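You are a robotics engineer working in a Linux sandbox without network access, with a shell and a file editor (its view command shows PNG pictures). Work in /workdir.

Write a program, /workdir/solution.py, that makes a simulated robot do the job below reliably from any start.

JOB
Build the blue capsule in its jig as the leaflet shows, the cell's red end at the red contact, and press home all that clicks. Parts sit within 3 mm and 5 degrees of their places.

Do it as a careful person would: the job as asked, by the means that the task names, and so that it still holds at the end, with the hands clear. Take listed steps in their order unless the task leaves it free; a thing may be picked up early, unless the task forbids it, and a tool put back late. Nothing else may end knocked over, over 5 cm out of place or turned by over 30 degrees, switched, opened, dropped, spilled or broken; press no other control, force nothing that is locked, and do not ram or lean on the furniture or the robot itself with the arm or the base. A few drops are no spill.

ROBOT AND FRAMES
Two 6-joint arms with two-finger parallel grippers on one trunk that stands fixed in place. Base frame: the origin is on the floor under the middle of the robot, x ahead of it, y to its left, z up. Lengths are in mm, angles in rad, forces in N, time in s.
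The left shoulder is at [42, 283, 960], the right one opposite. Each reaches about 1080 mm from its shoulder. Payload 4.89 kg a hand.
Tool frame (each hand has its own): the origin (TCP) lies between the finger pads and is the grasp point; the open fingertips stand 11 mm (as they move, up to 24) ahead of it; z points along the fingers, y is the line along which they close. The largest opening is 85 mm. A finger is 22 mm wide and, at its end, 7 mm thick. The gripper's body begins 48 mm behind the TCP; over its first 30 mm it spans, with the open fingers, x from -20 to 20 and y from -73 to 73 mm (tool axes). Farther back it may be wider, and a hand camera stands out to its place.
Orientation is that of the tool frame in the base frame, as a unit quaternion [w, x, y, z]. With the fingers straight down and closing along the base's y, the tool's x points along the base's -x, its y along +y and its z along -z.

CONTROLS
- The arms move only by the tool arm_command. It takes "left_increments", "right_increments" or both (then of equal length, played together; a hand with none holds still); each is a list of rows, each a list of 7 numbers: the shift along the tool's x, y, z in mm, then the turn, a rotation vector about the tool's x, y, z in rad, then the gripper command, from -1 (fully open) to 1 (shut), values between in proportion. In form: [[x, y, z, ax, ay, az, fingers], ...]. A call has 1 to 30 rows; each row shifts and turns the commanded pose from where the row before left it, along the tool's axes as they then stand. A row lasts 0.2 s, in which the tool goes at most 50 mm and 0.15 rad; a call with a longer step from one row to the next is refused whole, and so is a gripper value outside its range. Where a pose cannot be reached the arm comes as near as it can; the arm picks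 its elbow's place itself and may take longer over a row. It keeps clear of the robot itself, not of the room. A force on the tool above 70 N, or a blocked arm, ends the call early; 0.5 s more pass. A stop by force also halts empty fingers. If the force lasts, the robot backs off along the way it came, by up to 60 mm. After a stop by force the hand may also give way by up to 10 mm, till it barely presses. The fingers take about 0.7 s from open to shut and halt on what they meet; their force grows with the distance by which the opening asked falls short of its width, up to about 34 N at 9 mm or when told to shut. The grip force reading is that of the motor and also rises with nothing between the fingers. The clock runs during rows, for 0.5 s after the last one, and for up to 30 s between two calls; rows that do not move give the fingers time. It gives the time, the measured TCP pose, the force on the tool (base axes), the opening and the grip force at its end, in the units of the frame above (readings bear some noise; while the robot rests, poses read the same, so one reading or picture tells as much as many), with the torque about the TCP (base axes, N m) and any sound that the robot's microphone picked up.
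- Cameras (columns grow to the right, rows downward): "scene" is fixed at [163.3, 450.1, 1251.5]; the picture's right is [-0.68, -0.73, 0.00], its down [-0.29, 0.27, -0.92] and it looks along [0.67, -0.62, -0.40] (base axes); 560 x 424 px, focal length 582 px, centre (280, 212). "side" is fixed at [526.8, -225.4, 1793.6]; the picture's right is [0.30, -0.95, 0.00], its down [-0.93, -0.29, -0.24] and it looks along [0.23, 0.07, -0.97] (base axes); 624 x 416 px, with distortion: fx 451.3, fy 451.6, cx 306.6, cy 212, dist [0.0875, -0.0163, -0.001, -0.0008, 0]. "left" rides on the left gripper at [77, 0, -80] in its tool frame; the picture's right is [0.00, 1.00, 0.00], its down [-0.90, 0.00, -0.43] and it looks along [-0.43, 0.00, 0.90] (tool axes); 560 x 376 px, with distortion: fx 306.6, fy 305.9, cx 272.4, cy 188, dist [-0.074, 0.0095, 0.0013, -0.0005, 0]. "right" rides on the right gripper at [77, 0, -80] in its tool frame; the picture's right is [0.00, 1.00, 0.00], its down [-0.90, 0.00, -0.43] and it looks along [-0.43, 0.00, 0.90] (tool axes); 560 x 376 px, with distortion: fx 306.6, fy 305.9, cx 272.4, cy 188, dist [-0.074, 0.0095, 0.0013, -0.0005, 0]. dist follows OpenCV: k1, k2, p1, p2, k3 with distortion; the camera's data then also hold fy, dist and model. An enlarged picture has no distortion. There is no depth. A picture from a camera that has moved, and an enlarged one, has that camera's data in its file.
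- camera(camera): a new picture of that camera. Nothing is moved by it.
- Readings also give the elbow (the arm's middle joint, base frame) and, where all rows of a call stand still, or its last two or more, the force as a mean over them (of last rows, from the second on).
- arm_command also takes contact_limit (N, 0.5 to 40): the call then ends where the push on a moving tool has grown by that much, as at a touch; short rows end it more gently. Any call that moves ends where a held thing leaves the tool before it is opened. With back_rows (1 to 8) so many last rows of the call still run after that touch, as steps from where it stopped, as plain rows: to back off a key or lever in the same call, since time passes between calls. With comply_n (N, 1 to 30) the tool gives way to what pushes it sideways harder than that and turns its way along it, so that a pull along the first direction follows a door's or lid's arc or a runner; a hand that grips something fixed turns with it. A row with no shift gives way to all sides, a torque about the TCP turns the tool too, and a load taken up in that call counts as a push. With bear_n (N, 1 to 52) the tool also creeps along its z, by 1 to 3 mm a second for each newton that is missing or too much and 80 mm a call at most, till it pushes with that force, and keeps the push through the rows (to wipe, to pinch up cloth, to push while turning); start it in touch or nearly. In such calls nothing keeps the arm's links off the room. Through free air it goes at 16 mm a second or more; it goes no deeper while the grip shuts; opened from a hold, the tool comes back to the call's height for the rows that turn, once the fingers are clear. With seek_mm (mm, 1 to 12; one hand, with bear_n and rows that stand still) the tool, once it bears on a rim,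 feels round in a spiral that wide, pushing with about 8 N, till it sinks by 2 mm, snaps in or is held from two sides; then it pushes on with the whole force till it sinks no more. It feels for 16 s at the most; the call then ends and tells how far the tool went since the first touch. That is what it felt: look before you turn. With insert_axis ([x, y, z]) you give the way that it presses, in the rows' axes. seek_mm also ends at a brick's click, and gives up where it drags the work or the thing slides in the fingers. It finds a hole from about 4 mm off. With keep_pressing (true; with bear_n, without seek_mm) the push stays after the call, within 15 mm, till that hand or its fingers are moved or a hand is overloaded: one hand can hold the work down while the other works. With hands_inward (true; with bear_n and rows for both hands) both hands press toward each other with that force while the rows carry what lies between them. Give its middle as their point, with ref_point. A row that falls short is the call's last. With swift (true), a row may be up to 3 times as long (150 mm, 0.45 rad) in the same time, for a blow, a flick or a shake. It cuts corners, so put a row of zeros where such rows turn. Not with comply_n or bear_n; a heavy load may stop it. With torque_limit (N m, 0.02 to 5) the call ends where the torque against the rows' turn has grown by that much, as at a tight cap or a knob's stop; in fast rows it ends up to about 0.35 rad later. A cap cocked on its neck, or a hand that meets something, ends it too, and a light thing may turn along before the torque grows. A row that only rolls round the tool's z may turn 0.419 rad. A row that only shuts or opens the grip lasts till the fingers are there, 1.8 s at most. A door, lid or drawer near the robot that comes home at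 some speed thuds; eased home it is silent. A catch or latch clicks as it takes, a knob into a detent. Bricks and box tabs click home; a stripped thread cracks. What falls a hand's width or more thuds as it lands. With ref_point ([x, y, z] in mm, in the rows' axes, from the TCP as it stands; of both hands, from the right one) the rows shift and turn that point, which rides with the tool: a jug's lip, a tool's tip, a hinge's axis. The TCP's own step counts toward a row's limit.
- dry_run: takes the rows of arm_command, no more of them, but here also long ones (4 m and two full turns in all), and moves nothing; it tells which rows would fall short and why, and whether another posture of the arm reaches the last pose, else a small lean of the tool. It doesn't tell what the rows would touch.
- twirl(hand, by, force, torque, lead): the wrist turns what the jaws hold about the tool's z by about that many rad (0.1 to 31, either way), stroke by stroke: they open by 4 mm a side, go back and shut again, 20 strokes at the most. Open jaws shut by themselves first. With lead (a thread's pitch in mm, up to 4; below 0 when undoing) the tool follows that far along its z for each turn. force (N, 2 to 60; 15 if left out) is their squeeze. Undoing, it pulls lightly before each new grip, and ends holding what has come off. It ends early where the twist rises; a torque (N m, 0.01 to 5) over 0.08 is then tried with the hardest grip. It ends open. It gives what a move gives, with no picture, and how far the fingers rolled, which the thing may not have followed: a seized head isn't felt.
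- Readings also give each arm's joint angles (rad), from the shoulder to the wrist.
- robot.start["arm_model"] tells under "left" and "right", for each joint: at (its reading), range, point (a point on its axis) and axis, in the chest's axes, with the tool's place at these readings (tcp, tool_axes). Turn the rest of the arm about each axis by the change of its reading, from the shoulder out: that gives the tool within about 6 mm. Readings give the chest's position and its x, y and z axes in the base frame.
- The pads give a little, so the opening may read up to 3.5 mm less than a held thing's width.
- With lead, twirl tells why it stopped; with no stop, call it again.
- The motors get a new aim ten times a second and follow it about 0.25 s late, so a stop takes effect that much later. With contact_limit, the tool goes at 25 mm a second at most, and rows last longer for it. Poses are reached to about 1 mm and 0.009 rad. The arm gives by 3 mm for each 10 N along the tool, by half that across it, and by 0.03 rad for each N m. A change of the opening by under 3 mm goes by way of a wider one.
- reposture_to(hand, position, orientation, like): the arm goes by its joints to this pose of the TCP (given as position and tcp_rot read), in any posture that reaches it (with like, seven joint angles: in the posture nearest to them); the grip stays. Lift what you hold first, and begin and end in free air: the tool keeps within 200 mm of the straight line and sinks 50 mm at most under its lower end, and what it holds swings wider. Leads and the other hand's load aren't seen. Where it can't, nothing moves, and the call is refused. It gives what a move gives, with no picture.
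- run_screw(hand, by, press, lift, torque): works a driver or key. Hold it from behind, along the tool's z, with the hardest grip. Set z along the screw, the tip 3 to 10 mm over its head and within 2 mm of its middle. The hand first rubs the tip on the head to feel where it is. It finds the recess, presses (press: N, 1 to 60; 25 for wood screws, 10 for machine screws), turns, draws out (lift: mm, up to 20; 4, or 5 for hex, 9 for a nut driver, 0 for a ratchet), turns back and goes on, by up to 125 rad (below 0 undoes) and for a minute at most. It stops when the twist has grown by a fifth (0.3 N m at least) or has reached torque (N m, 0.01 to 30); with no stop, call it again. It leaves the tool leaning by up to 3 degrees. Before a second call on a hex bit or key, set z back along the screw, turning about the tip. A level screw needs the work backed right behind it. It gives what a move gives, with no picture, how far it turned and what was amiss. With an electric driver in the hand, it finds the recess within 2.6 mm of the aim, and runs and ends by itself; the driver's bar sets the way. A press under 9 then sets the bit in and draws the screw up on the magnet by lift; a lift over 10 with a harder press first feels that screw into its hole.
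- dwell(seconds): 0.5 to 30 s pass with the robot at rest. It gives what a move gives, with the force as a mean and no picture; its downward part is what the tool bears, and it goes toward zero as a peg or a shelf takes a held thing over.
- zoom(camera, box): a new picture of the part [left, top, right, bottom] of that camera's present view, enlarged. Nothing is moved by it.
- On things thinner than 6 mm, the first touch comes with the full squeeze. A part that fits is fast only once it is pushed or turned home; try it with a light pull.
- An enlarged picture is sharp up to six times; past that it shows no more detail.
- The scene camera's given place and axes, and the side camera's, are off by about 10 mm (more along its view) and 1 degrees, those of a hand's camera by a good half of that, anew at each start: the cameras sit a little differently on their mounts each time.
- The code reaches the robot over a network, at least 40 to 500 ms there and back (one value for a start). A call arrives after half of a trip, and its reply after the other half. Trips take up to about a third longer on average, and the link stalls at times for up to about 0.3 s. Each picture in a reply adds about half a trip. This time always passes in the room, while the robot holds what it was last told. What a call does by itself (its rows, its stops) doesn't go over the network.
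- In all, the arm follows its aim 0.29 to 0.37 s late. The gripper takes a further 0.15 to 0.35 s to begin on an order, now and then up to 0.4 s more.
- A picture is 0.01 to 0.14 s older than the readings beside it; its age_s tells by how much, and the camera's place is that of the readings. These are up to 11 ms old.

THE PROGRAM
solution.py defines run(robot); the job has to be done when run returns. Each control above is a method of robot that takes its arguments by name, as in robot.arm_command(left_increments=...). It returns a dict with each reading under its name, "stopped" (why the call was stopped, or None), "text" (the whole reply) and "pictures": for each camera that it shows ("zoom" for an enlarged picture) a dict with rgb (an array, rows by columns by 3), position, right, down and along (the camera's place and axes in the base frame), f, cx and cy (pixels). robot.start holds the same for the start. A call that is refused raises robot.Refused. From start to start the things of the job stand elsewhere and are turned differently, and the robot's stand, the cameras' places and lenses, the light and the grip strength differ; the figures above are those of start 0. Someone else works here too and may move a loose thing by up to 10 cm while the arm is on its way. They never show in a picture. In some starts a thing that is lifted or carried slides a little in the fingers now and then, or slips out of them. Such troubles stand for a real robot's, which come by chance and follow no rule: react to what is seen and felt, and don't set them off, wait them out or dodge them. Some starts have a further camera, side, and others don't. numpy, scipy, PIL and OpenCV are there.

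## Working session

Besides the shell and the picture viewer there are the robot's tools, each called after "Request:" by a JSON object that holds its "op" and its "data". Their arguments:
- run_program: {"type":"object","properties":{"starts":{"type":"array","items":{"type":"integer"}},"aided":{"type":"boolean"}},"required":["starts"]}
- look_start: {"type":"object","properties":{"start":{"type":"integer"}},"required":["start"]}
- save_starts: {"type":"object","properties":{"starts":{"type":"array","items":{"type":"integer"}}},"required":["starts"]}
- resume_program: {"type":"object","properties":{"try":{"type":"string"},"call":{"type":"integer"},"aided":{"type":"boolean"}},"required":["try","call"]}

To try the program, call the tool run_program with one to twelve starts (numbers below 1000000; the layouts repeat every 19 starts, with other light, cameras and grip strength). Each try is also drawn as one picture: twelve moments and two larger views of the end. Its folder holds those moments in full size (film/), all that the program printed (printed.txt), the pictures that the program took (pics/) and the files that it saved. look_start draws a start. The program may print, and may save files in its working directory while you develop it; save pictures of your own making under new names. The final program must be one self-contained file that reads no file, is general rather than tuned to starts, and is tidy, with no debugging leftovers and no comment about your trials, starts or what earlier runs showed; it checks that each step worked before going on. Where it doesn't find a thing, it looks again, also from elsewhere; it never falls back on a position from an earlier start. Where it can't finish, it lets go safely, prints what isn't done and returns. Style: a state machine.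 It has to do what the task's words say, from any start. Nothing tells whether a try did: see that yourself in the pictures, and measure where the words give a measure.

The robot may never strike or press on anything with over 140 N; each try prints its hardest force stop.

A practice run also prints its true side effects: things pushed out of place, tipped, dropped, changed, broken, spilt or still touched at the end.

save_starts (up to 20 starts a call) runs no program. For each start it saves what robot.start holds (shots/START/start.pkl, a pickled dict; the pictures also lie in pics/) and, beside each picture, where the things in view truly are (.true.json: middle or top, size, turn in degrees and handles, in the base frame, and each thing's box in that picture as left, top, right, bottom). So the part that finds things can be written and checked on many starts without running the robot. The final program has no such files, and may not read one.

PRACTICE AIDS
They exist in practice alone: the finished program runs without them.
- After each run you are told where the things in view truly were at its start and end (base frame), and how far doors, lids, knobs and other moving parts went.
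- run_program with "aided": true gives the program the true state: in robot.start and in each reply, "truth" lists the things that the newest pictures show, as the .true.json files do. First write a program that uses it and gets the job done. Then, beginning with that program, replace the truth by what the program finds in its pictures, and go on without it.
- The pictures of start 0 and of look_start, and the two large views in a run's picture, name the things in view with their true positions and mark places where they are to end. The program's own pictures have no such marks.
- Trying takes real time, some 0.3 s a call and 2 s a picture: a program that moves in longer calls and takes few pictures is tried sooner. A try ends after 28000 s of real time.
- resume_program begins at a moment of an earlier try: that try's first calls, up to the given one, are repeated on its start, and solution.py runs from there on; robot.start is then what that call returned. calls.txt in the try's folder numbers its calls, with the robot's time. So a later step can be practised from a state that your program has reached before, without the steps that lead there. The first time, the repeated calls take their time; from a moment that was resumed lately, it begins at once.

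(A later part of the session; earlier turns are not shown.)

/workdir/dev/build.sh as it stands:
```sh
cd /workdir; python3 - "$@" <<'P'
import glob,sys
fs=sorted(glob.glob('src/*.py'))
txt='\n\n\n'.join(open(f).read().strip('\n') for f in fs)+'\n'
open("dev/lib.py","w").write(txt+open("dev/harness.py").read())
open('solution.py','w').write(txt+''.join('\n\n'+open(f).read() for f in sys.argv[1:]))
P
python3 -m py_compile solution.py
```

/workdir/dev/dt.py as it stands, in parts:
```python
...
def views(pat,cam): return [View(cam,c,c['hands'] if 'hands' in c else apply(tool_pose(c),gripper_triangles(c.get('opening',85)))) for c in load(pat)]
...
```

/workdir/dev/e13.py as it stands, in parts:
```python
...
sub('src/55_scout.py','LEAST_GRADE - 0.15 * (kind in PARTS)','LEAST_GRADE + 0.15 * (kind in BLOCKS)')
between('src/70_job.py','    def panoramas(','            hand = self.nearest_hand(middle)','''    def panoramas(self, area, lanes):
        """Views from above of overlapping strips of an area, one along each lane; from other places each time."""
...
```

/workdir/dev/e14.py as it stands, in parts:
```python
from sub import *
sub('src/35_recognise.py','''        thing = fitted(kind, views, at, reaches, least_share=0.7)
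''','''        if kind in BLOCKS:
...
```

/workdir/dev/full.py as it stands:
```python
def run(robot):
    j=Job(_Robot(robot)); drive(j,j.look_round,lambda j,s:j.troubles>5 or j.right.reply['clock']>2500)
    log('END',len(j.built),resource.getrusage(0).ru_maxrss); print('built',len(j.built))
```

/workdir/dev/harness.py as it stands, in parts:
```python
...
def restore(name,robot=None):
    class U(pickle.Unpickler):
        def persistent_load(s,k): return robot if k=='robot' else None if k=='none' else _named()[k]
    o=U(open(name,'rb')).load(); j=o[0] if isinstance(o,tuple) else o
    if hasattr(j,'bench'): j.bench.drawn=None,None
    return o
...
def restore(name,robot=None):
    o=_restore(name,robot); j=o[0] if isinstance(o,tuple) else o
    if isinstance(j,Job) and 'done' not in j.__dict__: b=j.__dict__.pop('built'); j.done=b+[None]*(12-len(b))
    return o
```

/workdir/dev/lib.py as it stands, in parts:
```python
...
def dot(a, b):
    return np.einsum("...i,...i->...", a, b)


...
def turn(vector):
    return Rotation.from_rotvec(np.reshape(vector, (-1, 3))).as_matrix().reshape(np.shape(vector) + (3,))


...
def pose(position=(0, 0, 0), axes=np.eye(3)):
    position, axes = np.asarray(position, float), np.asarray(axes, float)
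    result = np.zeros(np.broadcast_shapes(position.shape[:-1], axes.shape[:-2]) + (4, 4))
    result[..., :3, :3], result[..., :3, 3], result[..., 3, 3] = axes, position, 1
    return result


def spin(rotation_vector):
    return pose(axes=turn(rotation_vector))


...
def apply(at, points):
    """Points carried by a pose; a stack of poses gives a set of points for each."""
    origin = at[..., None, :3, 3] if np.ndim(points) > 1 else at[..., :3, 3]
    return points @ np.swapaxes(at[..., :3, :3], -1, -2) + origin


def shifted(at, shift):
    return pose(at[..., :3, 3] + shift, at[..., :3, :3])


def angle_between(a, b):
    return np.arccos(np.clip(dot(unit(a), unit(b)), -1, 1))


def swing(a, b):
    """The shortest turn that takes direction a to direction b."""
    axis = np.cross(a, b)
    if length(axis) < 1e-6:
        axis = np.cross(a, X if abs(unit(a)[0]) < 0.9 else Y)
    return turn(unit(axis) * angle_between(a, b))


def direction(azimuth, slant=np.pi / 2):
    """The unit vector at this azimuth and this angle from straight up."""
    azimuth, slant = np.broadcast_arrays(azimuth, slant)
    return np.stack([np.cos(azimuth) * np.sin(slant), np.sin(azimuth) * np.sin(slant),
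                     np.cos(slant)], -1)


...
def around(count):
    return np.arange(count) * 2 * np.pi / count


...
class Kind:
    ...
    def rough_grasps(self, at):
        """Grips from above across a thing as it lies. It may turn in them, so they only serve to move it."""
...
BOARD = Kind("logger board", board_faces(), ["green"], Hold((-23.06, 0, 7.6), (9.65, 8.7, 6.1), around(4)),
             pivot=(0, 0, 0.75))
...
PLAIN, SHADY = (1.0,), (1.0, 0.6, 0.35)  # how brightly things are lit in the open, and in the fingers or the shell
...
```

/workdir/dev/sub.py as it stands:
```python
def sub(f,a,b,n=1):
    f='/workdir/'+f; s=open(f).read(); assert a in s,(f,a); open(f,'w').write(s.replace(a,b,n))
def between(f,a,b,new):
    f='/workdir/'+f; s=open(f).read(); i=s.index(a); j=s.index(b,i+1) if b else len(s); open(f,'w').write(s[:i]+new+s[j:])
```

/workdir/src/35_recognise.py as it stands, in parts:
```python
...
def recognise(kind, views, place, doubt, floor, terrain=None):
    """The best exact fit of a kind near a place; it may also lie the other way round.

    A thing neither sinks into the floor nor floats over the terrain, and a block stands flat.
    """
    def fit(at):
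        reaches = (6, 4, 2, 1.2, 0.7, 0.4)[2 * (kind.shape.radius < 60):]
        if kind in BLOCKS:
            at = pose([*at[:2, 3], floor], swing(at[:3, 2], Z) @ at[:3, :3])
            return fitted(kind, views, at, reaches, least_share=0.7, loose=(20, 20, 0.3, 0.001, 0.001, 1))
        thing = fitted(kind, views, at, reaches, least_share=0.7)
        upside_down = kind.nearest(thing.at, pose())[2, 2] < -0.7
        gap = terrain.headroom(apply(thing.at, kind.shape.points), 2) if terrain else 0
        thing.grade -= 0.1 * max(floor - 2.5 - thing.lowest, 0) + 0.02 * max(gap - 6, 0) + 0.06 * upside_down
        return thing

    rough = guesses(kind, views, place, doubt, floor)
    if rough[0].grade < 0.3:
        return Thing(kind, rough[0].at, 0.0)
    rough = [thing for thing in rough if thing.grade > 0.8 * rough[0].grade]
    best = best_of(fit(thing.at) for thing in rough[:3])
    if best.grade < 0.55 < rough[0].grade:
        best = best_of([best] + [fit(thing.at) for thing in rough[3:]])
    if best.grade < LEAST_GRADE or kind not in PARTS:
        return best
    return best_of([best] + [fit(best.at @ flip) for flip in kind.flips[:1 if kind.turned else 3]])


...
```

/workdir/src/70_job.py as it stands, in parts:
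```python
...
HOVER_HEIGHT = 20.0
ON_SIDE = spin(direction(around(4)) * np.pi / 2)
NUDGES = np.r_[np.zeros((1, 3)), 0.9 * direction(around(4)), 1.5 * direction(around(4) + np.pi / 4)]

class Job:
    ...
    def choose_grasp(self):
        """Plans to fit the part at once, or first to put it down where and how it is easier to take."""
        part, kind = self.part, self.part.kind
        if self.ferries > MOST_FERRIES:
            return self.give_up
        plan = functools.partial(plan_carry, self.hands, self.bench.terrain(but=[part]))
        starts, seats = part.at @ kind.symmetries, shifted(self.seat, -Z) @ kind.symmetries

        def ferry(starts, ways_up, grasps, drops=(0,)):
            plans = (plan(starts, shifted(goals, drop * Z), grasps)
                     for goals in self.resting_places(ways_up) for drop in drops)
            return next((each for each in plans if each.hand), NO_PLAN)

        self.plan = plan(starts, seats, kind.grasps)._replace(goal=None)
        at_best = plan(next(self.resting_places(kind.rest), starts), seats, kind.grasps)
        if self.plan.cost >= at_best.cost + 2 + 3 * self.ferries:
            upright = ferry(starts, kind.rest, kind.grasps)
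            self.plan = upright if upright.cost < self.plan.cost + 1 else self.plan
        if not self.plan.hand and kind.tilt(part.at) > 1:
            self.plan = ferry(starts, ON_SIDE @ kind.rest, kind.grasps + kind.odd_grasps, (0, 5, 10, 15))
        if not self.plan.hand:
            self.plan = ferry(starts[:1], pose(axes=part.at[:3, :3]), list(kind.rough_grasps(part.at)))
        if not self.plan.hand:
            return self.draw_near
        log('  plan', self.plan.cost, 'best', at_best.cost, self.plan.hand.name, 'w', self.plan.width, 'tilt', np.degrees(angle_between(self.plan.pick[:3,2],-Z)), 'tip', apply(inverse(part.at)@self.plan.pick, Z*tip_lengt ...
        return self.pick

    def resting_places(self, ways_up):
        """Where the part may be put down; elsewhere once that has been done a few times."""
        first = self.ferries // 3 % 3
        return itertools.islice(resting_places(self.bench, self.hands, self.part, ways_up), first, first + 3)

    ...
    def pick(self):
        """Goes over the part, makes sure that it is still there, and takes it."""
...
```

```bash
cd /workdir/dev && cat > e15.py <<'E'
from sub import *
sub('src/35_recognise.py','    if rough[0].grade < 0.3:\n','    if terrain and rough[0].grade < 0.3 - 0.1 * (views[0].lights == SHADY):\n')
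sub('src/70_job.py','''ON_SIDE = spin(direction(around(4)) * np.pi / 2)
''','''LEANING, TIPPING, ON_SIDE = (spin(direction(around(count)) * tilt)
                             for count, tilt in ((12, 0.72), (4, 1.2), (4, np.pi / 2)))
''')
between('src/70_job.py','''        if not self.plan.hand and kind.tilt(part.at) > 1:''','''        if not self.plan.hand:
            return self.draw_near''','''        tilt, any_grasps = kind.tilt(part.at), kind.grasps + kind.odd_grasps
        if not self.plan.hand and 1.1 < tilt < 2:
            self.plan = ferry(starts, LEANING @ kind.rest, any_grasps)
        if not self.plan.hand and tilt > 2:
            self.plan = ferry(starts, ON_SIDE @ kind.rest, any_grasps, (0, 5, 10, 15))
        if not self.plan.hand and tilt > 2 and kind is BOARD:
            self.plan = ferry(starts, TIPPING, list(kind.rough_grasps(part.at)))
        if not self.plan.hand:
            self.plan = ferry(starts[:1], pose(axes=part.at[:3, :3]), list(kind.rough_grasps(part.at)))
''')
E
python3 e15.py; cd ..; bash dev/build.sh dev/harness.py dev/full.py; cat > dev/t30.py <<'E'
# every stable pose of each part: what is planned?
from dt import *
from scipy.spatial import ConvexHull
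lib.log=lambda *a: None
def stable(kind):
    P=kind.shape.corners; T=kind.shape.triangles; v=dot(T[:,0],np.cross(T[:,1],T[:,2])); com=(T.sum(1)/4*v[:,None]).sum(0)/v.sum()
    if kind.round: com[:2]=0
    H=ConvexHull(P); out={}
    for s,e in zip(H.simplices,H.equations):
        n=e[:3]; q=com-n*(n@com+e[3]); a,b,c=P[s]; w=np.linalg.lstsq(np.c_[b-a,c-a],q-a,rcond=None)[0]
        if w.min()>=-1e-6 and w.sum()<=1+1e-6:
            R=swing(-n,Z) if n[2]<.999 else turn(np.pi*X); key=(round(np.degrees(angle_between(-n,Z))/8),0 if kind.turned else round(abs(n[0])*2))
            out.setdefault(key,R)
    return [out[k] for k in sorted(out)]
F={}
for f in sorted(glob.glob('runs/032_start154/s*.pkl')):
    j,st=restore(f)
    if st=='pick' and j.part.kind not in F: F[j.part.kind]=f
for kind,f in F.items():
    if sys.argv[1:] and not any(w in kind.name for w in sys.argv[1:]): continue
    for R in stable(kind):
      for yaw in (0.3,2.2,4.1):
        j,st=restore(f); spot=next(j.resting_places(kind.rest))[0]; m=apply(spot,kind.shape.middle)
        at=pose(axes=turn(yaw*Z)@R); at=shifted(at,np.r_[m[:2]-apply(at,kind.shape.middle)[:2],j.bench.level-apply(at,kind.shape.corners)[:,2].min()])
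        j.part.at=at; t0=time.time(); out=f'{kind.name[:8]} t{np.degrees(kind.tilt(at)):.0f}'
        for n in range(5):
            j.ferries=n; s=j.choose_grasp()
            if s.__name__!='pick': out+=' '+s.__name__; break
            out+=f' -({j.plan.cost:.1f},w{j.plan.width:.0f},l{np.degrees(angle_between(j.plan.pick[:3,2],-Z)):.0f})-> '
            if j.plan.goal is None: out+='SEAT'; break
            j.part.at=j.plan.goal; d=j.part.lowest-j.bench.level; j.part.at=shifted(j.part.at,-d*Z); out+=f't{np.degrees(kind.tilt(j.plan.goal)):.0f}'+(f'+{d:.0f}' if d>1 else '')
        print(out,'%.0fs'%(time.time()-t0),flush=True)
        if kind.tilt(at)<.1: break
E
export OMP_NUM_THREADS=1; timeout 550 python3 dev/t30.py beeper board cell cart > /tmp/a.txt 2>&1 & timeout 550 python3 dev/t30.py radio pin bung sensor buffer > /tmp/b.txt 2>&1; wait; cat /tmp/a.txt /tmp/b.txt
```

```text
cell t90 -(4.4,w18,l56)-> t0 -(4.9,w18,l0)-> SEAT 1s
cell t90 -(4.4,w18,l56)-> t0 -(4.9,w18,l0)-> SEAT 0s
cell t90 -(4.4,w18,l56)-> t0 -(4.9,w18,l0)-> SEAT 0s
cell t6 -(6.0,w18,l13)-> SEAT 0s
cell t90 -(4.4,w18,l56)-> t0 -(4.9,w18,l0)-> SEAT 1s
cell t90 -(4.4,w18,l56)-> t0 -(4.9,w18,l0)-> SEAT 0s
cell t90 -(4.4,w18,l56)-> t0 -(4.9,w18,l0)-> SEAT 0s
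drying c t0 -(2.6,w14,l0)-> SEAT 1s
drying c t90 -(7.3,w14,l34)-> t0 -(2.6,w14,l0)-> SEAT 1s
drying c t90 -(6.8,w14,l34)-> t0 -(2.6,w14,l0)-> SEAT 1s
drying c t90 -(6.9,w14,l34)-> t0 -(2.6,w14,l0)-> SEAT 1s
drying c t0 -(2.6,w14,l0)-> SEAT 0s
logger b t0 -(3.2,w17,l11)-> SEAT 6s
logger b t173 -(6.0,w42,l23)-> t173 -(6.3,w45,l23)-> t173 -(5.8,w42,l23)-> t173 draw_near 7s
logger b t173 -(5.0,w45,l0)-> t173 -(4.9,w45,l0)-> t173 -(4.9,w45,l0)-> t173 draw_near 7s
logger b t173 -(6.1,w42,l23)-> t173 -(5.9,w33,l14)-> t173 -(4.6,w42,l0)-> t173 draw_near 7s
beeper m t0 -(3.8,w14,l0)-> SEAT 10s
beeper m t42 -(5.4,w14,l42)-> SEAT 1s
beeper m t42 -(3.4,w14,l20)-> t0 -(3.9,w14,l0)-> SEAT 2s
beeper m t42 -(5.4,w14,l42)-> SEAT 1s
beeper m t47 -(5.6,w14,l47)-> SEAT 1s
beeper m t47 -(3.5,w14,l13)-> t0 -(3.9,w14,l0)-> SEAT 2s
beeper m t47 -(5.6,w14,l47)-> SEAT 1s
beeper m t49 -(5.8,w14,l49)-> SEAT 1s
beeper m t49 -(4.0,w14,l16)-> t0 -(3.9,w14,l0)-> SEAT 2s
beeper m t49 -(5.7,w14,l49)-> SEAT 1s
beeper m t55 -(4.4,w14,l32)-> t0 -(3.9,w14,l0)-> SEAT 2s
beeper m t55 -(4.5,w14,l32)-> t0 -(3.9,w14,l0)-> SEAT 2s
beeper m t55 -(4.4,w14,l32)-> t0 -(3.9,w14,l0)-> SEAT 2s
beeper m t90 -(4.8,w14,l6)-> t41 -(5.4,w14,l41)-> SEAT 2s
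beeper m t90 -(4.8,w14,l6)-> t41 -(5.4,w14,l41)-> SEAT 2s
beeper m t90 -(4.8,w14,l6)-> t41 -(5.4,w14,l41)-> SEAT 2s
beeper m t90 -(5.1,w14,l9)-> t41 -(5.2,w14,l41)-> SEAT 2s
beeper m t90 -(5.6,w14,l9)-> t41 -(5.2,w14,l41)-> SEAT 2s
beeper m t90 -(5.1,w14,l9)-> t41 -(5.2,w14,l41)-> SEAT 2s
beeper m t90 -(4.5,w14,l6)-> t41 -(4.7,w14,l41)-> SEAT 2s
beeper m t90 -(4.6,w14,l6)-> t41 -(4.7,w14,l41)-> SEAT 2s
beeper m t90 -(4.6,w14,l6)-> t41 -(4.6,w14,l41)-> SEAT 2s
beeper m t180 -(6.4,w14,l56)-> t90+10 -(4.8,w14,l0)-> t41 -(5.4,w14,l41)-> SEAT 4s
beeper m t180 -(6.8,w14,l56)-> t90+10 -(4.8,w14,l0)-> t41 -(5.4,w14,l41)-> SEAT 4s
beeper m t180 -(6.7,w14,l56)-> t90+10 -(4.1,w14,l23)-> t41 -(4.6,w14,l41)-> SEAT 4s
sensor t0 -(2.1,w22,l0)-> SEAT 1s
sensor t90 -(7.1,w22,l35)-> t0 -(2.1,w22,l0)-> SEAT 1s
sensor t90 -(4.8,w22,l45)-> t0 -(2.1,w22,l0)-> SEAT 1s
sensor t90 -(7.4,w22,l34)-> t0 -(2.1,w22,l0)-> SEAT 1s
sensor t180 -(4.1,w22,l56)-> t90 -(6.2,w22,l34)-> t0 -(2.1,w22,l0)-> SEAT 1s
sensor t180 -(4.2,w22,l56)-> t90 -(6.5,w22,l34)-> t0 -(2.1,w22,l0)-> SEAT 1s
sensor t180 -(4.2,w22,l56)-> t90 -(6.5,w22,l34)-> t0 -(2.1,w22,l0)-> SEAT 1s
rubber b t0 -(3.2,w23,l0)-> SEAT 1s
rubber b t90 -(5.3,w23,l46)-> t0 -(3.2,w23,l0)-> SEAT 1s
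rubber b t90 -(4.4,w23,l45)-> t0 -(3.2,w23,l0)-> SEAT 1s
rubber b t90 -(4.4,w23,l45)-> t0 -(3.2,w23,l0)-> SEAT 1s
rubber b t0 -(3.2,w23,l0)-> SEAT 1s
radio mo t0 -(3.0,w15,l0)-> SEAT 6s
radio mo t42 -(2.4,w20,l19)-> t0 -(3.0,w15,l0)-> SEAT 1s
radio mo t42 -(2.4,w20,l19)-> t0 -(3.0,w15,l0)-> SEAT 1s
radio mo t42 -(2.4,w20,l19)-> t0 -(3.0,w15,l0)-> SEAT 1s
radio mo t52 -(3.6,w15,l30)-> SEAT 1s
radio mo t52 -(3.6,w15,l30)-> SEAT 1s
radio mo t52 -(4.1,w15,l30)-> SEAT 1s
radio mo t90 -(4.8,w20,l45)-> t0 -(3.0,w15,l0)-> SEAT 1s
radio mo t90 -(5.0,w20,l45)-> t0 -(3.0,w15,l0)-> SEAT 1s
radio mo t90 -(4.8,w20,l45)-> t0 -(3.1,w15,l0)-> SEAT 1s
radio mo t90 -(4.1,w15,l56)-> t0 -(3.0,w15,l0)-> SEAT 1s
radio mo t90 -(2.4,w15,l34)-> t41 -(3.4,w15,l19)-> SEAT 2s
radio mo t90 -(4.3,w15,l45)-> t0 -(3.0,w15,l0)-> SEAT 1s
radio mo t180 -(5.0,w15,l56)-> t90 -(2.4,w15,l23)-> t41 -(3.3,w15,l19)-> SEAT 2s
radio mo t180 -(4.9,w15,l45)-> t90+5 -(5.0,w15,l34)-> t0 -(3.1,w15,l0)-> SEAT 2s
radio mo t180 -(5.2,w15,l56)-> t90 -(5.0,w15,l34)-> t0 -(3.1,w15,l0)-> SEAT 2s
push pin t0 -(4.3,w14,l0)-> SEAT 1s
push pin t71 -(5.8,w14,l26)-> t0 -(4.3,w14,l0)-> SEAT 1s
push pin t71 -(5.8,w14,l26)-> t0 -(4.3,w14,l0)-> SEAT 1s
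push pin t71 -(5.8,w14,l26)-> t0 -(4.3,w14,l0)-> SEAT 1s
push pin t90 -(8.0,w14,l34)-> t0 -(4.3,w14,l0)-> SEAT 1s
push pin t90 -(4.8,w14,l6)-> t41 -(5.3,w14,l30)-> SEAT 1s
push pin t90 -(8.1,w14,l34)-> t0 -(4.3,w14,l0)-> SEAT 0s
push pin t134 -(4.9,w14,l44)-> t90 -(6.3,w14,l56)-> t0 -(4.3,w14,l0)-> SEAT 1s
push pin t134 -(5.4,w14,l4)-> t90 -(4.1,w14,l11)-> t41 -(5.1,w14,l41)-> SEAT 1s
push pin t134 -(5.4,w14,l4)-> t90 -(7.2,w14,l34)-> t0 -(4.3,w14,l0)-> SEAT 1s
push pin t180 -(7.0,w14,l56)-> t90+10 -(7.2,w14,l34)-> t0 -(4.3,w14,l0)-> SEAT 1s
push pin t180 -(7.0,w14,l56)-> t90+10 -(4.4,w14,l11)-> t41 -(5.1,w14,l41)-> SEAT 1s
push pin t180 -(7.1,w14,l56)-> t90+10 -(4.4,w14,l11)-> t41 -(5.1,w14,l41)-> SEAT 1s
rubber b t0 -(4.3,w19,l0)-> SEAT 1s
rubber b t56 -(4.2,w19,l45)-> t0 -(4.3,w19,l0)-> SEAT 0s
rubber b t56 -(4.6,w19,l23)-> t0 -(4.3,w19,l0)-> SEAT 0s
rubber b t56 -(4.3,w19,l45)-> t0 -(4.3,w19,l0)-> SEAT 0s
rubber b t90 -(4.2,w19,l34)-> t41 -(5.1,w19,l41)-> SEAT 1s
rubber b t90 -(4.4,w19,l13)-> t41 -(5.1,w19,l41)-> SEAT 0s
rubber b t90 -(4.2,w19,l34)-> t41 -(3.3,w19,l19)-> t0 -(4.3,w19,l0)-> SEAT 1s
rubber b t180 -(7.1,w19,l56)-> t90+10 -(3.8,w19,l23)-> t41 -(5.1,w19,l41)-> SEAT 1s
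rubber b t180 -(7.1,w19,l56)-> t90+10 -(4.1,w19,l11)-> t41 -(5.1,w19,l41)-> SEAT 1s
rubber b t180 -(7.1,w19,l56)-> t90+10 -(4.1,w19,l11)-> t41 -(5.1,w19,l41)-> SEAT 1s
```

```bash
cd /workdir && ls && ls src dev | head -150 && wc -l src/* && df -h . | tail -1 && cat dev/final.sh
```

```text
__pycache__
dev
pics
runs
shots
solution.py
src
start0
dev:
ba.py
base.py
build.sh
cal.pkl
cal_all.py
collect1.py
collect2.py
collect3.py
dt.py
e1.py
e10.py
e11.py
e12.py
e13.py
e14.py
e15.py
e2.py
e3.py
e4.py
e5.py
e6.py
e7.py
e8.py
e9.py
final.sh
fit_parts.py
fit_shell.py
full.py
grip_ortho.py
harness.py
ins.py
lg.sh
lib.py
m.png
m2.png
mem.txt
mont.py
ortho.py
paints.py
poses.pkl
res.sh
sub.py
sv.sh
t1.py
t10.py
t11.py
t12.py
t13.py
t14.py
t15.py
t16.py
t17.py
t18.py
t19.py
t2.py
t20.py
t21.py
t22.py
t23.py
t24.py
t25.py
t26.py
t27.py
t28.py
t29.py
t3.py
t30.py
t4.py
t5.py
t6.py
t7.py
t8.py
t9.py
tickets
truth.py
x1.py
x2.py
x3.py
x4.py
x5.py

src:
10_geometry.py
20_shapes.py
25_models.py
27_gripper.py
28_kinds.py
30_vision.py
35_recognise.py
40_arm.py
45_bench.py
50_hand.py
55_scout.py
60_grasping.py
65_handling.py
68_steps.py
70_job.py
   113 src/10_geometry.py
   166 src/20_shapes.py
   100 src/25_models.py
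    64 src/27_gripper.py
   144 src/28_kinds.py
   340 src/30_vision.py
    65 src/35_recognise.py
   178 src/40_arm.py
    70 src/45_bench.py
   122 src/50_hand.py
   198 src/55_scout.py
    99 src/60_grasping.py
   167 src/65_handling.py
    18 src/68_steps.py
   490 src/70_job.py
  2334 total
/dev/vda        252G   31G   51G  39% /
cd /workdir; python3 - <<'P'
import glob,re
txt='\n\n\n'.join(open(f).read().strip('\n') for f in sorted(glob.glob('src/*.py')))+'\n'
txt=''.join(l for l in txt.splitlines(True) if not re.match(r'\s*(log|shots|keep)\(',l))
assert not re.search(r'(?<![\w.])(log|shots|keep)\(',txt)
open('solution.py','w').write(txt); print(len(txt.splitlines()),'lines; longest',max(map(len,txt.splitlines())))
P
python3 -m py_compile solution.py
```

```bash
cd /workdir && cat src/70_job.py src/68_steps.py
```

```text
# ----------------------------------------------------------------------------- the job

MOST_TROUBLES, MOST_SEARCHES, MOST_FERRIES = 10, 8, 8  # in one step
HOVER_HEIGHT = 20.0
LEANING, TIPPING, ON_SIDE = (spin(direction(around(count)) * tilt)
                             for count, tilt in ((12, 0.72), (4, 1.2), (4, np.pi / 2)))
NUDGES = np.r_[np.zeros((1, 3)), 0.9 * direction(around(4)), 1.5 * direction(around(4) + np.pi / 4)]


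class Job:
    """The state machine. Each state is a method that gives the state to go on with."""

    def __init__(self, robot):
        self.bench = Bench()
        self.hands = self.right, self.left = [Fitter(robot, name, self.bench) for name in ("right", "left")]
        self.right.other, self.left.other = self.left, self.right
        self.overviews = {}
        self.shell = None
        self.scans = self.all_troubles = 0
        self.done = [None] * len(STEPS)  # for each step, the part that it has put in its place
        self.part = self.plan = self.hand = None
        self.begin_step()

    def begin_step(self):
        self.troubles = self.searches = self.ferries = 0
        self.clicked = False
        self.misses = []  # places where the part was expected but not found

    def look_round(self):
        """Finds the table's colour, the leaflet and, roughly, the lower shell in its jig."""
        bench = self.bench
        middle = np.r_[WORK_AREA.mean(0), bench.level] + 55
        for hand in self.hands:
            hand.park()
        for hand in self.hands[::-1]:
            hand.other.park()
            views = self.overviews[hand] = []
            for eye in np.array([[470, -330, 1200], [470, -130, 1200]]) * hand.mirror:
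                camera = pose(eye, axes_from(Z, middle - eye) @ CAMERA_AIMS[0])
                hand.travel(camera @ inverse(CAMERA_MOUNT), FULL_OPENING)
                views.append(hand.look(middle, 620))
            hand.camera.table_colour = table_colour(views, bench.level)
            for view in views:
                view.gauge_exposure()
        self.place_leaflet()
        bench.screen(views, middle, np.inf)
        shells = [recognise(LOWER_SHELL, views, view.on_level(pixel, bench.level + 25), 30, -np.inf)
                  for view in views for pixel in blobs(view, "blue", 4000, 30000, bench.level)]
        for shell in shells:
            shell.grade = min(shell.grade, fitted(JIG, views, shell.at).grade + 0.25)
        if not shells or best_of(shells).grade < 0.35:
            raise Trouble("the jig is not in sight")
        self.shell = Thing(LOWER_SHELL, best_of(shells).at)
        return self.calibrate

    def place_leaflet(self):
        points = np.concatenate([stereo_points(*views) for views in self.overviews.values()])
        self.bench.leaflet = leaflet_shape(points, self.bench.level)

    def calibrate(self):
        """Fits each camera's seat on its hand, and the shell's pose, to views from all round."""
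        bench, shell = self.bench, self.shell
        for hand in self.hands:
            bench.things = [shell, Thing(JIG, shell.at)]
            hand.other.park()
            views, readings = [], []
            for roll, distance in ((0, 210), (1.2, 300), (2.4, 220), (2.4, 400), (0, 280), (-1.2, 220),
                                   (-2.4, 300), (-2.4, 200), (0, 380)):
                hand.go_and_see(shell.middle, [distance, distance + 90], lambda tools, sights: (
                    np.abs(hand.angles(tools)[3] - roll) + sameness(sights, views, shell.middle)))
                views.append(hand.look(shell.middle, 190))
                readings.append(hand.at)
            cameras = [hand.camera]
            at, _ = refine(SHELL_HULL, views, shell.at, (28, 22, 17, 13, 10, 7, 5, 3), cameras=cameras)
            at = best_of(fitted(LOWER_SHELL, views, at @ half_turn, (3, 2, 1, 0.7), cameras=cameras)
                         for half_turn in spin(around(2)[:, None] * Z)).at
            at, support = refine(LOWER_SHELL.shape, views, at, (2, 1, 0.7, 0.5, 0.3, 0.3), cameras=cameras)
            if support < 0.55:
                hand.camera.error = pose()
                raise Trouble(f"the {hand.name} camera could not be calibrated")
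            if hand is self.right:
                shell.at = pose(at[:3, 3], swing(at[:3, 2], Z) @ at[:3, :3])
                bench.level = at[2, 3] + JIG.shape.corners[:, 2].min()
            hand.camera.offset += shell.middle - apply(at, LOWER_SHELL.shape.middle)
            hand.match_readings(views, readings)
            log('  calibrated', support, hand.bias - hand.camera.offset, hand.camera.offset, hand.camera.error[:3, 3], np.mean([v.tool[:3,3]-a[:3,3] for v,a in zip(views,readings)],0))
        self.place_leaflet()
        return self.survey

    def panoramas(self, area, lanes):
        """Views from above of overlapping strips of an area, one along each lane; from other places each time."""
        views = []
        for y in lanes:
            strip = np.c_[area[:, 0], np.clip([y - 225, y + 225], *area[:, 1])]
            middle = np.r_[strip.mean(0), self.bench.level + 10]
            hand = self.nearest_hand(middle)
            hand.other.park()
            wanted = direction(2.4 * self.scans, 0.4 * (self.scans > 0))
            hand.go_and_see(middle, [470, 410], lambda tools, sights: (
                2 * angle_between(sights, wanted) - np.abs(tools[:, 0, 1])
                + 3 * sameness(sights, views, middle, 0.4)), CAMERA_AIMS[:1])
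            views.append(Panorama(hand, strip, self.bench.level))
        self.scans += 1
        keep('pan', self, views)
        return views

    def nearest_hand(self, place):
        return min(self.hands, key=lambda hand: length(place - hand.base))

    def survey(self):
        """Finds the loose parts and the blocks all over the table."""
        bench = self.bench
        views = self.panoramas(WORK_AREA, np.linspace(WORK_AREA[1, 1] - 100, WORK_AREA[0, 1] + 100, 6))
        bench.things = bench.things[:2] + self.built
        self.take_stock(views)
        bench.extend_table()
        bench.unseen = 42.0
        return self.next_step

    def take_stock(self, views):
        """Adds to the known things those that are lacking and that the views show."""
        kinds = BLOCKS[::-1] + sorted(PARTS, key=lambda kind: -kind.shape.radius)
        while kinds:
            kind = kinds.pop(0)
            wanted = (max(sum(step.kind is kind for step in STEPS), 1)
                      - sum(thing.kind is kind for thing in self.bench.things))
            if wanted > 0:
                barred = self.misses if kind is self.step.kind and self.searches % 3 else []
                for thing in sightings(self.bench, views, kind, wanted, barred)[:wanted]:
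                    self.bench.things.append(thing)
                    kinds += self.forget_mistaken(thing)
        log('  stock', '; '.join(f'{t.kind.name} {t.middle.round()} {t.grade:.2f}' for t in self.bench.things[2:] if t not in self.built))

    def forget_mistaken(self, thing):
        """Forgets the loose parts that were thought to lie where this thing is. Gives their kinds."""
        mistaken = [other for other in self.bench.things if other is not thing and other.kind in PARTS
                    and other not in self.built and thing.kind in PARTS and overlap(thing, other)]
        self.bench.things = [other for other in self.bench.things if other not in mistaken]
        return [other.kind for other in mistaken]

    @property
    def built(self):
        return [part for part in self.done if part]

    @property
    def step(self):
        return STEPS[self.done.index(None)]

    @property
    def base(self):
        return next(thing for thing in [self.shell] + self.built if thing.kind is self.step.base)

    @property
    def seat(self):
        return self.base.at @ self.step.seat

    def seated(self, at, height=2.0):
        """Whether the part, at this pose, is in its seat or no higher than this above it."""
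        kind = self.step.kind
        shift, _ = kind.offset(at, self.seat)
        tilt = angle_between(at[:3, 2], kind.nearest(self.seat, at)[:3, 2])
        return length(shift[:2]) < 2.2 and -2 < shift[2] < height and tilt < 0.05 + 0.02 * height

    def next_step(self):
        if all(self.done):
            return self.finish
        loose = [thing for thing in self.bench.things if thing.kind is self.step.kind and thing not in self.built]
        if not loose:
            return self.search
        self.part = min(loose, key=lambda thing: thing.middle @ self.base.at[:3, 0])
        return self.locate

    def search(self):
        """Looks for a missing part: round where it should have been, or else all over the table."""
        self.searches += 1
        if self.searches > MOST_SEARCHES:
            return self.give_up
        if not self.misses or self.searches % 2 == 0:
            return self.survey
        middle = np.clip(self.misses[-1][:2], WORK_AREA[0] + 170, WORK_AREA[1] - 170)
        self.take_stock(self.panoramas(middle + [[-190], [190]], middle[[1, 1]]))
        return self.next_step

    def locate(self, doubt=14):
        """Looks closely at how the part lies."""
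        bench, part = self.bench, self.part
        hand, place, radius = self.nearest_hand(part.middle), part.middle, part.kind.shape.radius + doubt
        hand.other.park()
        views = bench.screen(hand.inspect(place, radius), place, radius, but=[part])
        if (np.abs(apply(inverse(self.shell.at), place))[:2] < SHELL_HULL.corners.max(0)[:2] + doubt).all():
            for view in views:
                view.lights = SHADY
        seen = recognise(part.kind, views, place, doubt, bench.level, bench.terrain(but=[part]))
        log('  located', part.kind.name, pstr(seen.at), seen.grade, 'moved', seen.middle - part.middle)
        shots('loc', views, [(part.kind.shape, seen.at)]); keep('loc', self, views)
        if seen.grade < (0.35 if self.seated(seen.at) else 0.58 - 0.025 * self.searches):
            bench.things.remove(part)
            self.misses.append(place)
            return self.search
        part.at, part.grade = seen.at, seen.grade
        self.forget_mistaken(part)
        if self.seated(part.at):
            return self.press_home if self.step.press_points and not self.clicked else self.tick_off
        return self.choose_grasp

    def choose_grasp(self):
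        """Plans to fit the part at once, or first to put it down where and how it is easier to take."""
        part, kind = self.part, self.part.kind
        if self.ferries > MOST_FERRIES:
            return self.give_up
        plan = functools.partial(plan_carry, self.hands, self.bench.terrain(but=[part]))
        starts, seats = part.at @ kind.symmetries, shifted(self.seat, -Z) @ kind.symmetries

        def ferry(starts, ways_up, grasps, drops=(0,)):
            plans = (plan(starts, shifted(goals, drop * Z), grasps)
                     for goals in self.resting_places(ways_up) for drop in drops)
            return next((each for each in plans if each.hand), NO_PLAN)

        self.plan = plan(starts, seats, kind.grasps)._replace(goal=None)
        at_best = plan(next(self.resting_places(kind.rest), starts), seats, kind.grasps)
        if self.plan.cost >= at_best.cost + 2 + 3 * self.ferries:
            upright = ferry(starts, kind.rest, kind.grasps)
            self.plan = upright if upright.cost < self.plan.cost + 1 else self.plan
        tilt, any_grasps = kind.tilt(part.at), kind.grasps + kind.odd_grasps
        if not self.plan.hand and 1.1 < tilt < 2:
            self.plan = ferry(starts, LEANING @ kind.rest, any_grasps)
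        if not self.plan.hand and tilt > 2:
            self.plan = ferry(starts, ON_SIDE @ kind.rest, any_grasps, (0, 5, 10, 15))
        if not self.plan.hand and tilt > 2 and kind is BOARD:
            self.plan = ferry(starts, TIPPING, list(kind.rough_grasps(part.at)))
        if not self.plan.hand:
            self.plan = ferry(starts[:1], pose(axes=part.at[:3, :3]), list(kind.rough_grasps(part.at)))
        if not self.plan.hand:
            return self.draw_near
        log('  plan', self.plan.cost, 'best', at_best.cost, self.plan.hand.name, 'w', self.plan.width, 'tilt', np.degrees(angle_between(self.plan.pick[:3,2],-Z)), 'tip', apply(inverse(part.at)@self.plan.pick, Z*tip_length(self.plan.width)), '' if self.plan.goal is None else 'FERRY '+pstr(self.plan.goal))
        return self.pick

    def resting_places(self, ways_up):
        """Where the part may be put down; elsewhere once that has been done a few times."""
        first = self.ferries // 3 % 3
        return itertools.islice(resting_places(self.bench, self.hands, self.part, ways_up), first, first + 3)

    def draw_near(self):
        """Slides a part that can't be gripped where it lies."""
        hand = self.nearest_hand(self.part.middle)
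        hand.other.park()
        self.ferries += 1
        hand.rake(self.part)
        return self.look_again

    def pick(self):
        """Goes over the part, makes sure that it is still there, and takes it."""
        part, plan = self.part, self.plan
        hand = self.hand = plan.hand
        hand.other.park()
        hand.travel(shifted(plan.pick, hand.clear_of(part, plan.pick)), plan.width + PICK_PLAY)
        radius = part.kind.shape.radius
        view, = self.bench.screen([hand.look(part.middle, 2 * radius + 25, SHADY)], part.middle, radius, [part])
        support = anchor(view, part.kind.shape, part.at)
        log('  hover support', support)
        if support < 0.35:
            raise Trouble(f"the {part.kind.name} is no longer where it was")
        hand.take(part, plan)
        log('  took', hand.opening, plan.width)
        if plan.goal is not None:
            return self.set_down
        return self.begin_fitting

    def begin_fitting(self):
        return self.find_legs if self.part.kind is BEEPER else self.carry

    def set_down(self):
        hand, goal = self.hand, self.plan.goal
        hand.other.park()
        hand.travel(hand.tool_for(shifted(goal, 12 * Z)))
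        self.ferries += 1
        if hand.lower(goal, 3, 1.5) > 6:
            raise Trouble(f"something is in the way under the {self.part.kind.name}")
        hand.release(PICK_PLAY)
        return self.locate if self.part.kind is self.step.kind else self.next_step

    def put_aside(self):
        """Puts down a part that can't be fitted as it is held."""
        hand, kind = self.hand, self.part.kind
        for ways_up in (kind.rest, ON_SIDE @ kind.rest, pose(axes=hand.load_at[:3, :3])):
            for goals in self.resting_places(ways_up):
                goal = hand.handiest(goals)
                if goal is not None:
                    self.plan = self.plan._replace(goal=goal)
                    return self.set_down
        raise Trouble(f"there is no place to put down the {kind.name}")

    def find_legs(self):
        """The beeper's legs hide under it, so it is turned round before the other camera."""
        hand, shape = self.hand, BEEPER.shape
        place = np.array([720, -60, self.bench.level + 150]) * hand.mirror
        rolls = np.clip(hand.angles(hand.aim)[3], -1, 1) + np.array([-0.8, 0, 0.8])
        spins, brightness = spin(around(120)[:, None] * Z / 2), []
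        for roll in rolls:
            hand.travel(hand.compose(place, *np.array([-0.2, 0.9, roll])))
            middle = apply(hand.load_at, shape.middle)
            if not brightness or not hand.other.faces(middle):
                hand.other.go_and_see(middle, [230, 300, 380], lambda tools, sights: (
                    3 * np.abs(angle_between(sights, hand.load_at[:3, 2]) - 2.2)))
            views = [each.look(middle, 45) for each in (hand, hand.other)]
            hand.gauge_load(views)
            anchor(views[1], shape, hand.load_at)
            roots = views[1].pixels(apply(hand.load_at @ spins, LEG_ROOTS))
            brightness.append(views[1].tones(views[1].colours(roots))[..., 0].mean(1))
            log('    legs', ndimage.gaussian_filter1d(brightness[-1], 4, mode="wrap").argmax()*1.5, brightness[-1][::6].round(1)); keep('legs', self, views)
        brightness = ndimage.gaussian_filter1d(np.mean(brightness, 0), 4, mode="wrap")
        log('    legs', brightness.argmax()*1.5, np.ptp(brightness)); shots('legs', views, [(BEEPER.shape, hand.load_at @ spins[brightness.argmax()])])
        if np.ptp(brightness) < 0.3:
            raise Trouble("the beeper's legs are not in sight")
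        hand.load.at = hand.load.at @ spins[brightness.argmax()]
        return self.carry

    def hover(self):
        """The tool pose that holds the part a little above its seat, turned the handiest way."""
        hand, kind = self.hand, self.part.kind
        goal = hand.handiest(np.r_[[kind.nearest(self.seat, hand.load_at)], self.seat @ kind.symmetries])
        return None if goal is None else hand.tool_for(shifted(goal, (self.step.depth + HOVER_HEIGHT) * Z))

    def carry(self):
        """Brings the part over its seat, and the other hand's camera beside it."""
        hand, shape, hover = self.hand, self.part.kind.shape, self.hover()
        if hover is None:
            return self.put_aside
        hand.other.park()
        hand.travel(hover)
        distance, askew = max(210, 2.4 * shape.radius), 0.7 if shape.radius > 30 else 0.15
        hand.other.go_and_see(
            apply(hand.load_at, shape.middle) - 8 * Z, [distance, distance + 70, distance + 160],
            lambda tools, sights: (2 * np.abs(angle_between(sights, Z) - 1.1)
                                   + 3 * (np.abs(sights @ hand.at[:3, 1]) - askew) ** 2))
        return self.align

    def align(self):
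        """Measures with both cameras how the part is held against its base, and sets it right."""
        hand, base, shape = self.hand, self.base, self.part.kind.shape
        for _ in range(3):
            middle = apply(hand.load_at, shape.middle)
            views = [each.look(middle - 10 * Z, 1.6 * shape.radius + 55, SHADY) for each in (hand, hand.other)]
            keep('hand', self, views)
            for view in self.bench.screen(views, middle, 60, but=[base]):
                view.screens = np.r_[view.screens, apply(hand.load_at, shape.triangles)]
            if base.kind is BOARD:
                self.gauge_board(views)
            for view in views:
                anchor(view, base.kind.shape, base.at)
            hand.gauge_load(self.bench.screen(views, middle, shape.radius))
            shots('hand', views, [(shape, hand.load_at), (base.kind.shape, base.at)])
            hover = self.hover()
            if hover is None:
                return self.put_aside
            change = inverse(hand.aim) @ hover
            shift, twist = length(change[:3, 3]), length(rotvec(change[:3, :3]))
            if twist > 0.2:
                return self.carry
            hand.move(hover, step=10)
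            if shift < 3 and twist < 0.06:
                return self.plug if base.kind is BOARD else self.insert
        raise Trouble(f"the {self.part.kind.name} does not lie still in the fingers")

    def gauge_board(self, views):
        """The board has some play on its pegs. If it has left them, its step is to be done again."""
        board = self.base
        at, support = refine(BOARD.shape, views, board.at, (1.5, 1, 0.7, 0.4), (0.5, 0.5, 0.1, 0.002, 0.002, 0.02))
        log('    board', support, BOARD.offset(at, board.at))
        if support < 0.45:
            self.done[self.done.index(board)] = None
            raise Trouble("the logger board is not seen on its pegs")
        board.at = at

    def descend(self, shift):
        """Lowers the part to this far from its seat. Gives its pose in the seat."""
        hand = self.hand
        goal = self.part.kind.nearest(self.seat, hand.load_at)
        hand.clicked = False
        if not hand.approach(hand.tool_for(goal)[:3, 3] + shift, 4):
            raise Trouble(f"the {self.part.kind.name} met something over its seat")
        return goal

    def insert(self):
        """Feels the part into its guides with a light touch, a little to one side if it misses them."""
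        hand, step = self.hand, self.step
        for nudge in NUDGES:
            goal = self.descend(nudge + (step.depth + 1.5) * Z)
            if hand.creep(goal[2, 3] + step.depth - 1.8, step.touch):
                return self.push_home
            hand.move(hand.tool_for(shifted(goal, (step.depth + 7) * Z)), step=2)
        raise Trouble(f"the {step.kind.name} does not enter its guides")

    def plug(self):
        """Works a module's legs into their socket without drawing back, which would lift the board."""
        hand, step = self.hand, self.step
        goal = self.descend((step.depth + 2.7) * Z)
        hand.lower(goal, step.touch, 0.8)
        for _ in range(3):
            if not hand.clicked and hand.load_at[2, 3] > goal[2, 3] + step.depth - 1.8:
                hand.seek(12, 3)
        if hand.load_at[2, 3] > goal[2, 3] + step.depth - 1.5:
            raise Trouble(f"the {step.kind.name} does not enter its socket")
        return self.push_home

    def push_home(self):
        """Pushes the part down, harder by degrees, till it sits and has clicked if it should."""
        hand, step = self.hand, self.step
        goal = step.kind.nearest(self.seat, hand.load_at)
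        height = hand.load_at[2, 3] - goal[2, 3]
        for force in (step.touch, 0.6 * step.force, step.force):
            if height > 0.9 or step.press_points and not hand.clicked:
                height = hand.lower(goal, force, 1 + height / 25)
        if height > (2.5 if step.press_points else 1.5):
            raise Trouble(f"the {step.kind.name} sticks {height:.0f} mm above its seat")
        self.clicked = hand.clicked
        hand.release()
        return self.tick_off if self.clicked else self.press_home if step.press_points else self.check

    def press_home(self):
        part = self.part
        for along in self.step.press_points:
            point = part.middle + along * self.shell.at[:3, 0]
            point[2] = self.bench.terrain().heights(point, 4)
            self.hand.press(point, self.step.force + 6)
        self.clicked = True
        return self.check

    def check(self):
        """Sees from both cameras whether the part sits in its seat."""
        part, radius = self.part, self.part.kind.shape.radius
        views = [hand.look(part.middle, 1.6 * radius + 45, SHADY) for hand in self.hands if hand.faces(part.middle)]
        seen = fitted(part.kind, self.bench.screen(views, part.middle, radius, but=[part]), part.at, (3, 2, 1.2, 0.7, 0.4))
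        log('  seated?', seen.grade, part.kind.offset(seen.at, self.seat), self.seated(seen.at))
        shots('seat', views, [(part.kind.shape, seen.at)]); keep('seat', self, views)
        if seen.grade < 0.3 or not self.seated(seen.at):
            raise Trouble(f"the {part.kind.name} is not seen in its seat")
        part.at = seen.at
        return self.tick_off

    def tick_off(self):
        self.part.at, self.part.grade = self.seat, 1.0
        self.done[self.done.index(None)] = self.part
        self.begin_step()
        return self.next_step

    def recover(self):
        """Gets the hands clear after a trouble, and takes up the step from what is then the case."""
        for hand in self.hands:
            hand.back_off()
            if hand.load and not hand.holds():
                part, hand.load.at, hand.load = hand.load, hand.load_at, None
                part.at = shifted(part.at, (self.bench.terrain().heights(part.middle, 0) + 8 - part.middle[2]) * Z)
                self.bench.things.append(part)
                return self.look_again
            if hand.load:
                due = hand.load.kind is self.step.kind and self.plan.goal is None
                return self.begin_fitting if due and self.troubles % 3 else self.put_aside
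        return self.next_step

    def look_again(self):
        """Looks for a part that has fallen or slid, round where it should have come to rest."""
        return self.locate(doubt=35)

    def give_up(self):
        print("Not done:", ", ".join(step.kind.name for step, part in zip(STEPS, self.done) if not part))
        return self.finish

    def finish(self):
        for hand in self.hands:
            hand.park()

    def after_trouble(self, state, trouble):
        print(f"{state.__name__}: {trouble}")
        log('TROUBLE', trouble)
        self.troubles += 1
        self.all_troubles += 1
        if self.troubles > MOST_TROUBLES or self.all_troubles > 4 * MOST_TROUBLES:
            return None if state in (self.give_up, self.finish) else self.give_up
        return self.look_round if state in (self.look_round, self.calibrate) else self.recover


def run(robot):
    job = Job(robot)
    state = job.look_round
    while state:
        try:
            state = state()
        except (Trouble, robot.Refused) as trouble:
            state = job.after_trouble(state, trouble)
# --------------------------------------------------------------------- the leaflet's steps

# A part's seat is given in its base's frame. It first meets its guides depth mm above the seat.
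# It is eased into them with the touch, and pushed home with the force at most, both in N.
# One that clicks has points to press on, along its base.
Step = collections.namedtuple("Step", "kind base seat depth touch force press_points", defaults=[()])
STEPS = [
    Step(CELL, LOWER_SHELL, shifted(CELL.rest, [-56.45, 0, 15]), 18.0, 8, 24, [0]),
    Step(SENSOR, LOWER_SHELL, pose([SENSOR_X, 0, FLOOR_Z]), 10.9, 7, 12),
    Step(CARTRIDGE, LOWER_SHELL, pose([CARTRIDGE_X, 0, FLOOR_Z]), 10.9, 7, 12),
    *(Step(BUFFER, LOWER_SHELL, pose([x, 0, FLOOR_Z]), 44.1, 10, 15) for x in (-POST_X, POST_X)),
    Step(BOARD, LOWER_SHELL, pose([-23, 0, PILLAR_Z]), 5.5, 4, 7),
    Step(BEEPER, BOARD, pose([*BEEPER_SOCKET, SOCKET_Z - 5.8]), 5.8, 6, 18, [0]),
    Step(RADIO, BOARD, pose([*RADIO_SOCKET, SOCKET_Z - 5.9]), 5.9, 6, 18, [0]),
    Step(UPPER_SHELL, LOWER_SHELL, pose([0, 0, RIM_Z]), 5.4, 8, 30, [-55, 55]),
    *(Step(PIN, UPPER_SHELL, pose([x, 0, 26 - 13.2]), 13.2, 6, 25, [0]) for x in (-POST_X, POST_X)),
    Step(BUNG, UPPER_SHELL, pose([0, 0, 26 - 5.57]), 5.57, 14, 25, [0]),
]
```

```bash
cd /workdir && bash dev/final.sh && cp solution.py dev/clean_v1.py && ls runs && du -sh runs/* | tail -8
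```

```text
2338 lines; longest 123
002_start0
004_start0
005_start0
006_start0
006_start2
006_start4
007_start0
008_start0
008_start11
008_start15
008_start17
008_start18
008_start8
009_start18
010_start1
010_start12
010_start16
010_start5
010_start8
011_start1
012_start1
012_start13
012_start16
012_start4
013_start1
014_start1
015_start1
016_start1
017_start1
018_start1
019_start0
019_start11
019_start13
019_start15
019_start16
019_start2
019_start5
019_start8
020_start100
020_start103
020_start106
020_start108
020_start110
020_start111
020_start112
020_start113
020_start95
020_start98
020_start99
021_start98
022_start98
023_start115
023_start116
023_start118
023_start119
023_start120
023_start121
023_start123
023_start124
023_start125
023_start126
023_start128
023_start131
024_start120
025_start120
026_start120
027_start120
028_start120
029_start133
029_start135
029_start136
029_start139
029_start141
029_start143
029_start144
029_start146
029_start148
029_start149
029_start150
029_start151
030_start0
031_start0
032_start153
032_start154
032_start155
032_start156
032_start157
032_start159
032_start160
032_start161
032_start163
032_start164
032_start166
032_start169
703M	runs/032_start157
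572M	runs/032_start159
750M	runs/032_start160
618M	runs/032_start161
760M	runs/032_start163
607M	runs/032_start164
569M	runs/032_start166
658M	runs/032_start169
```

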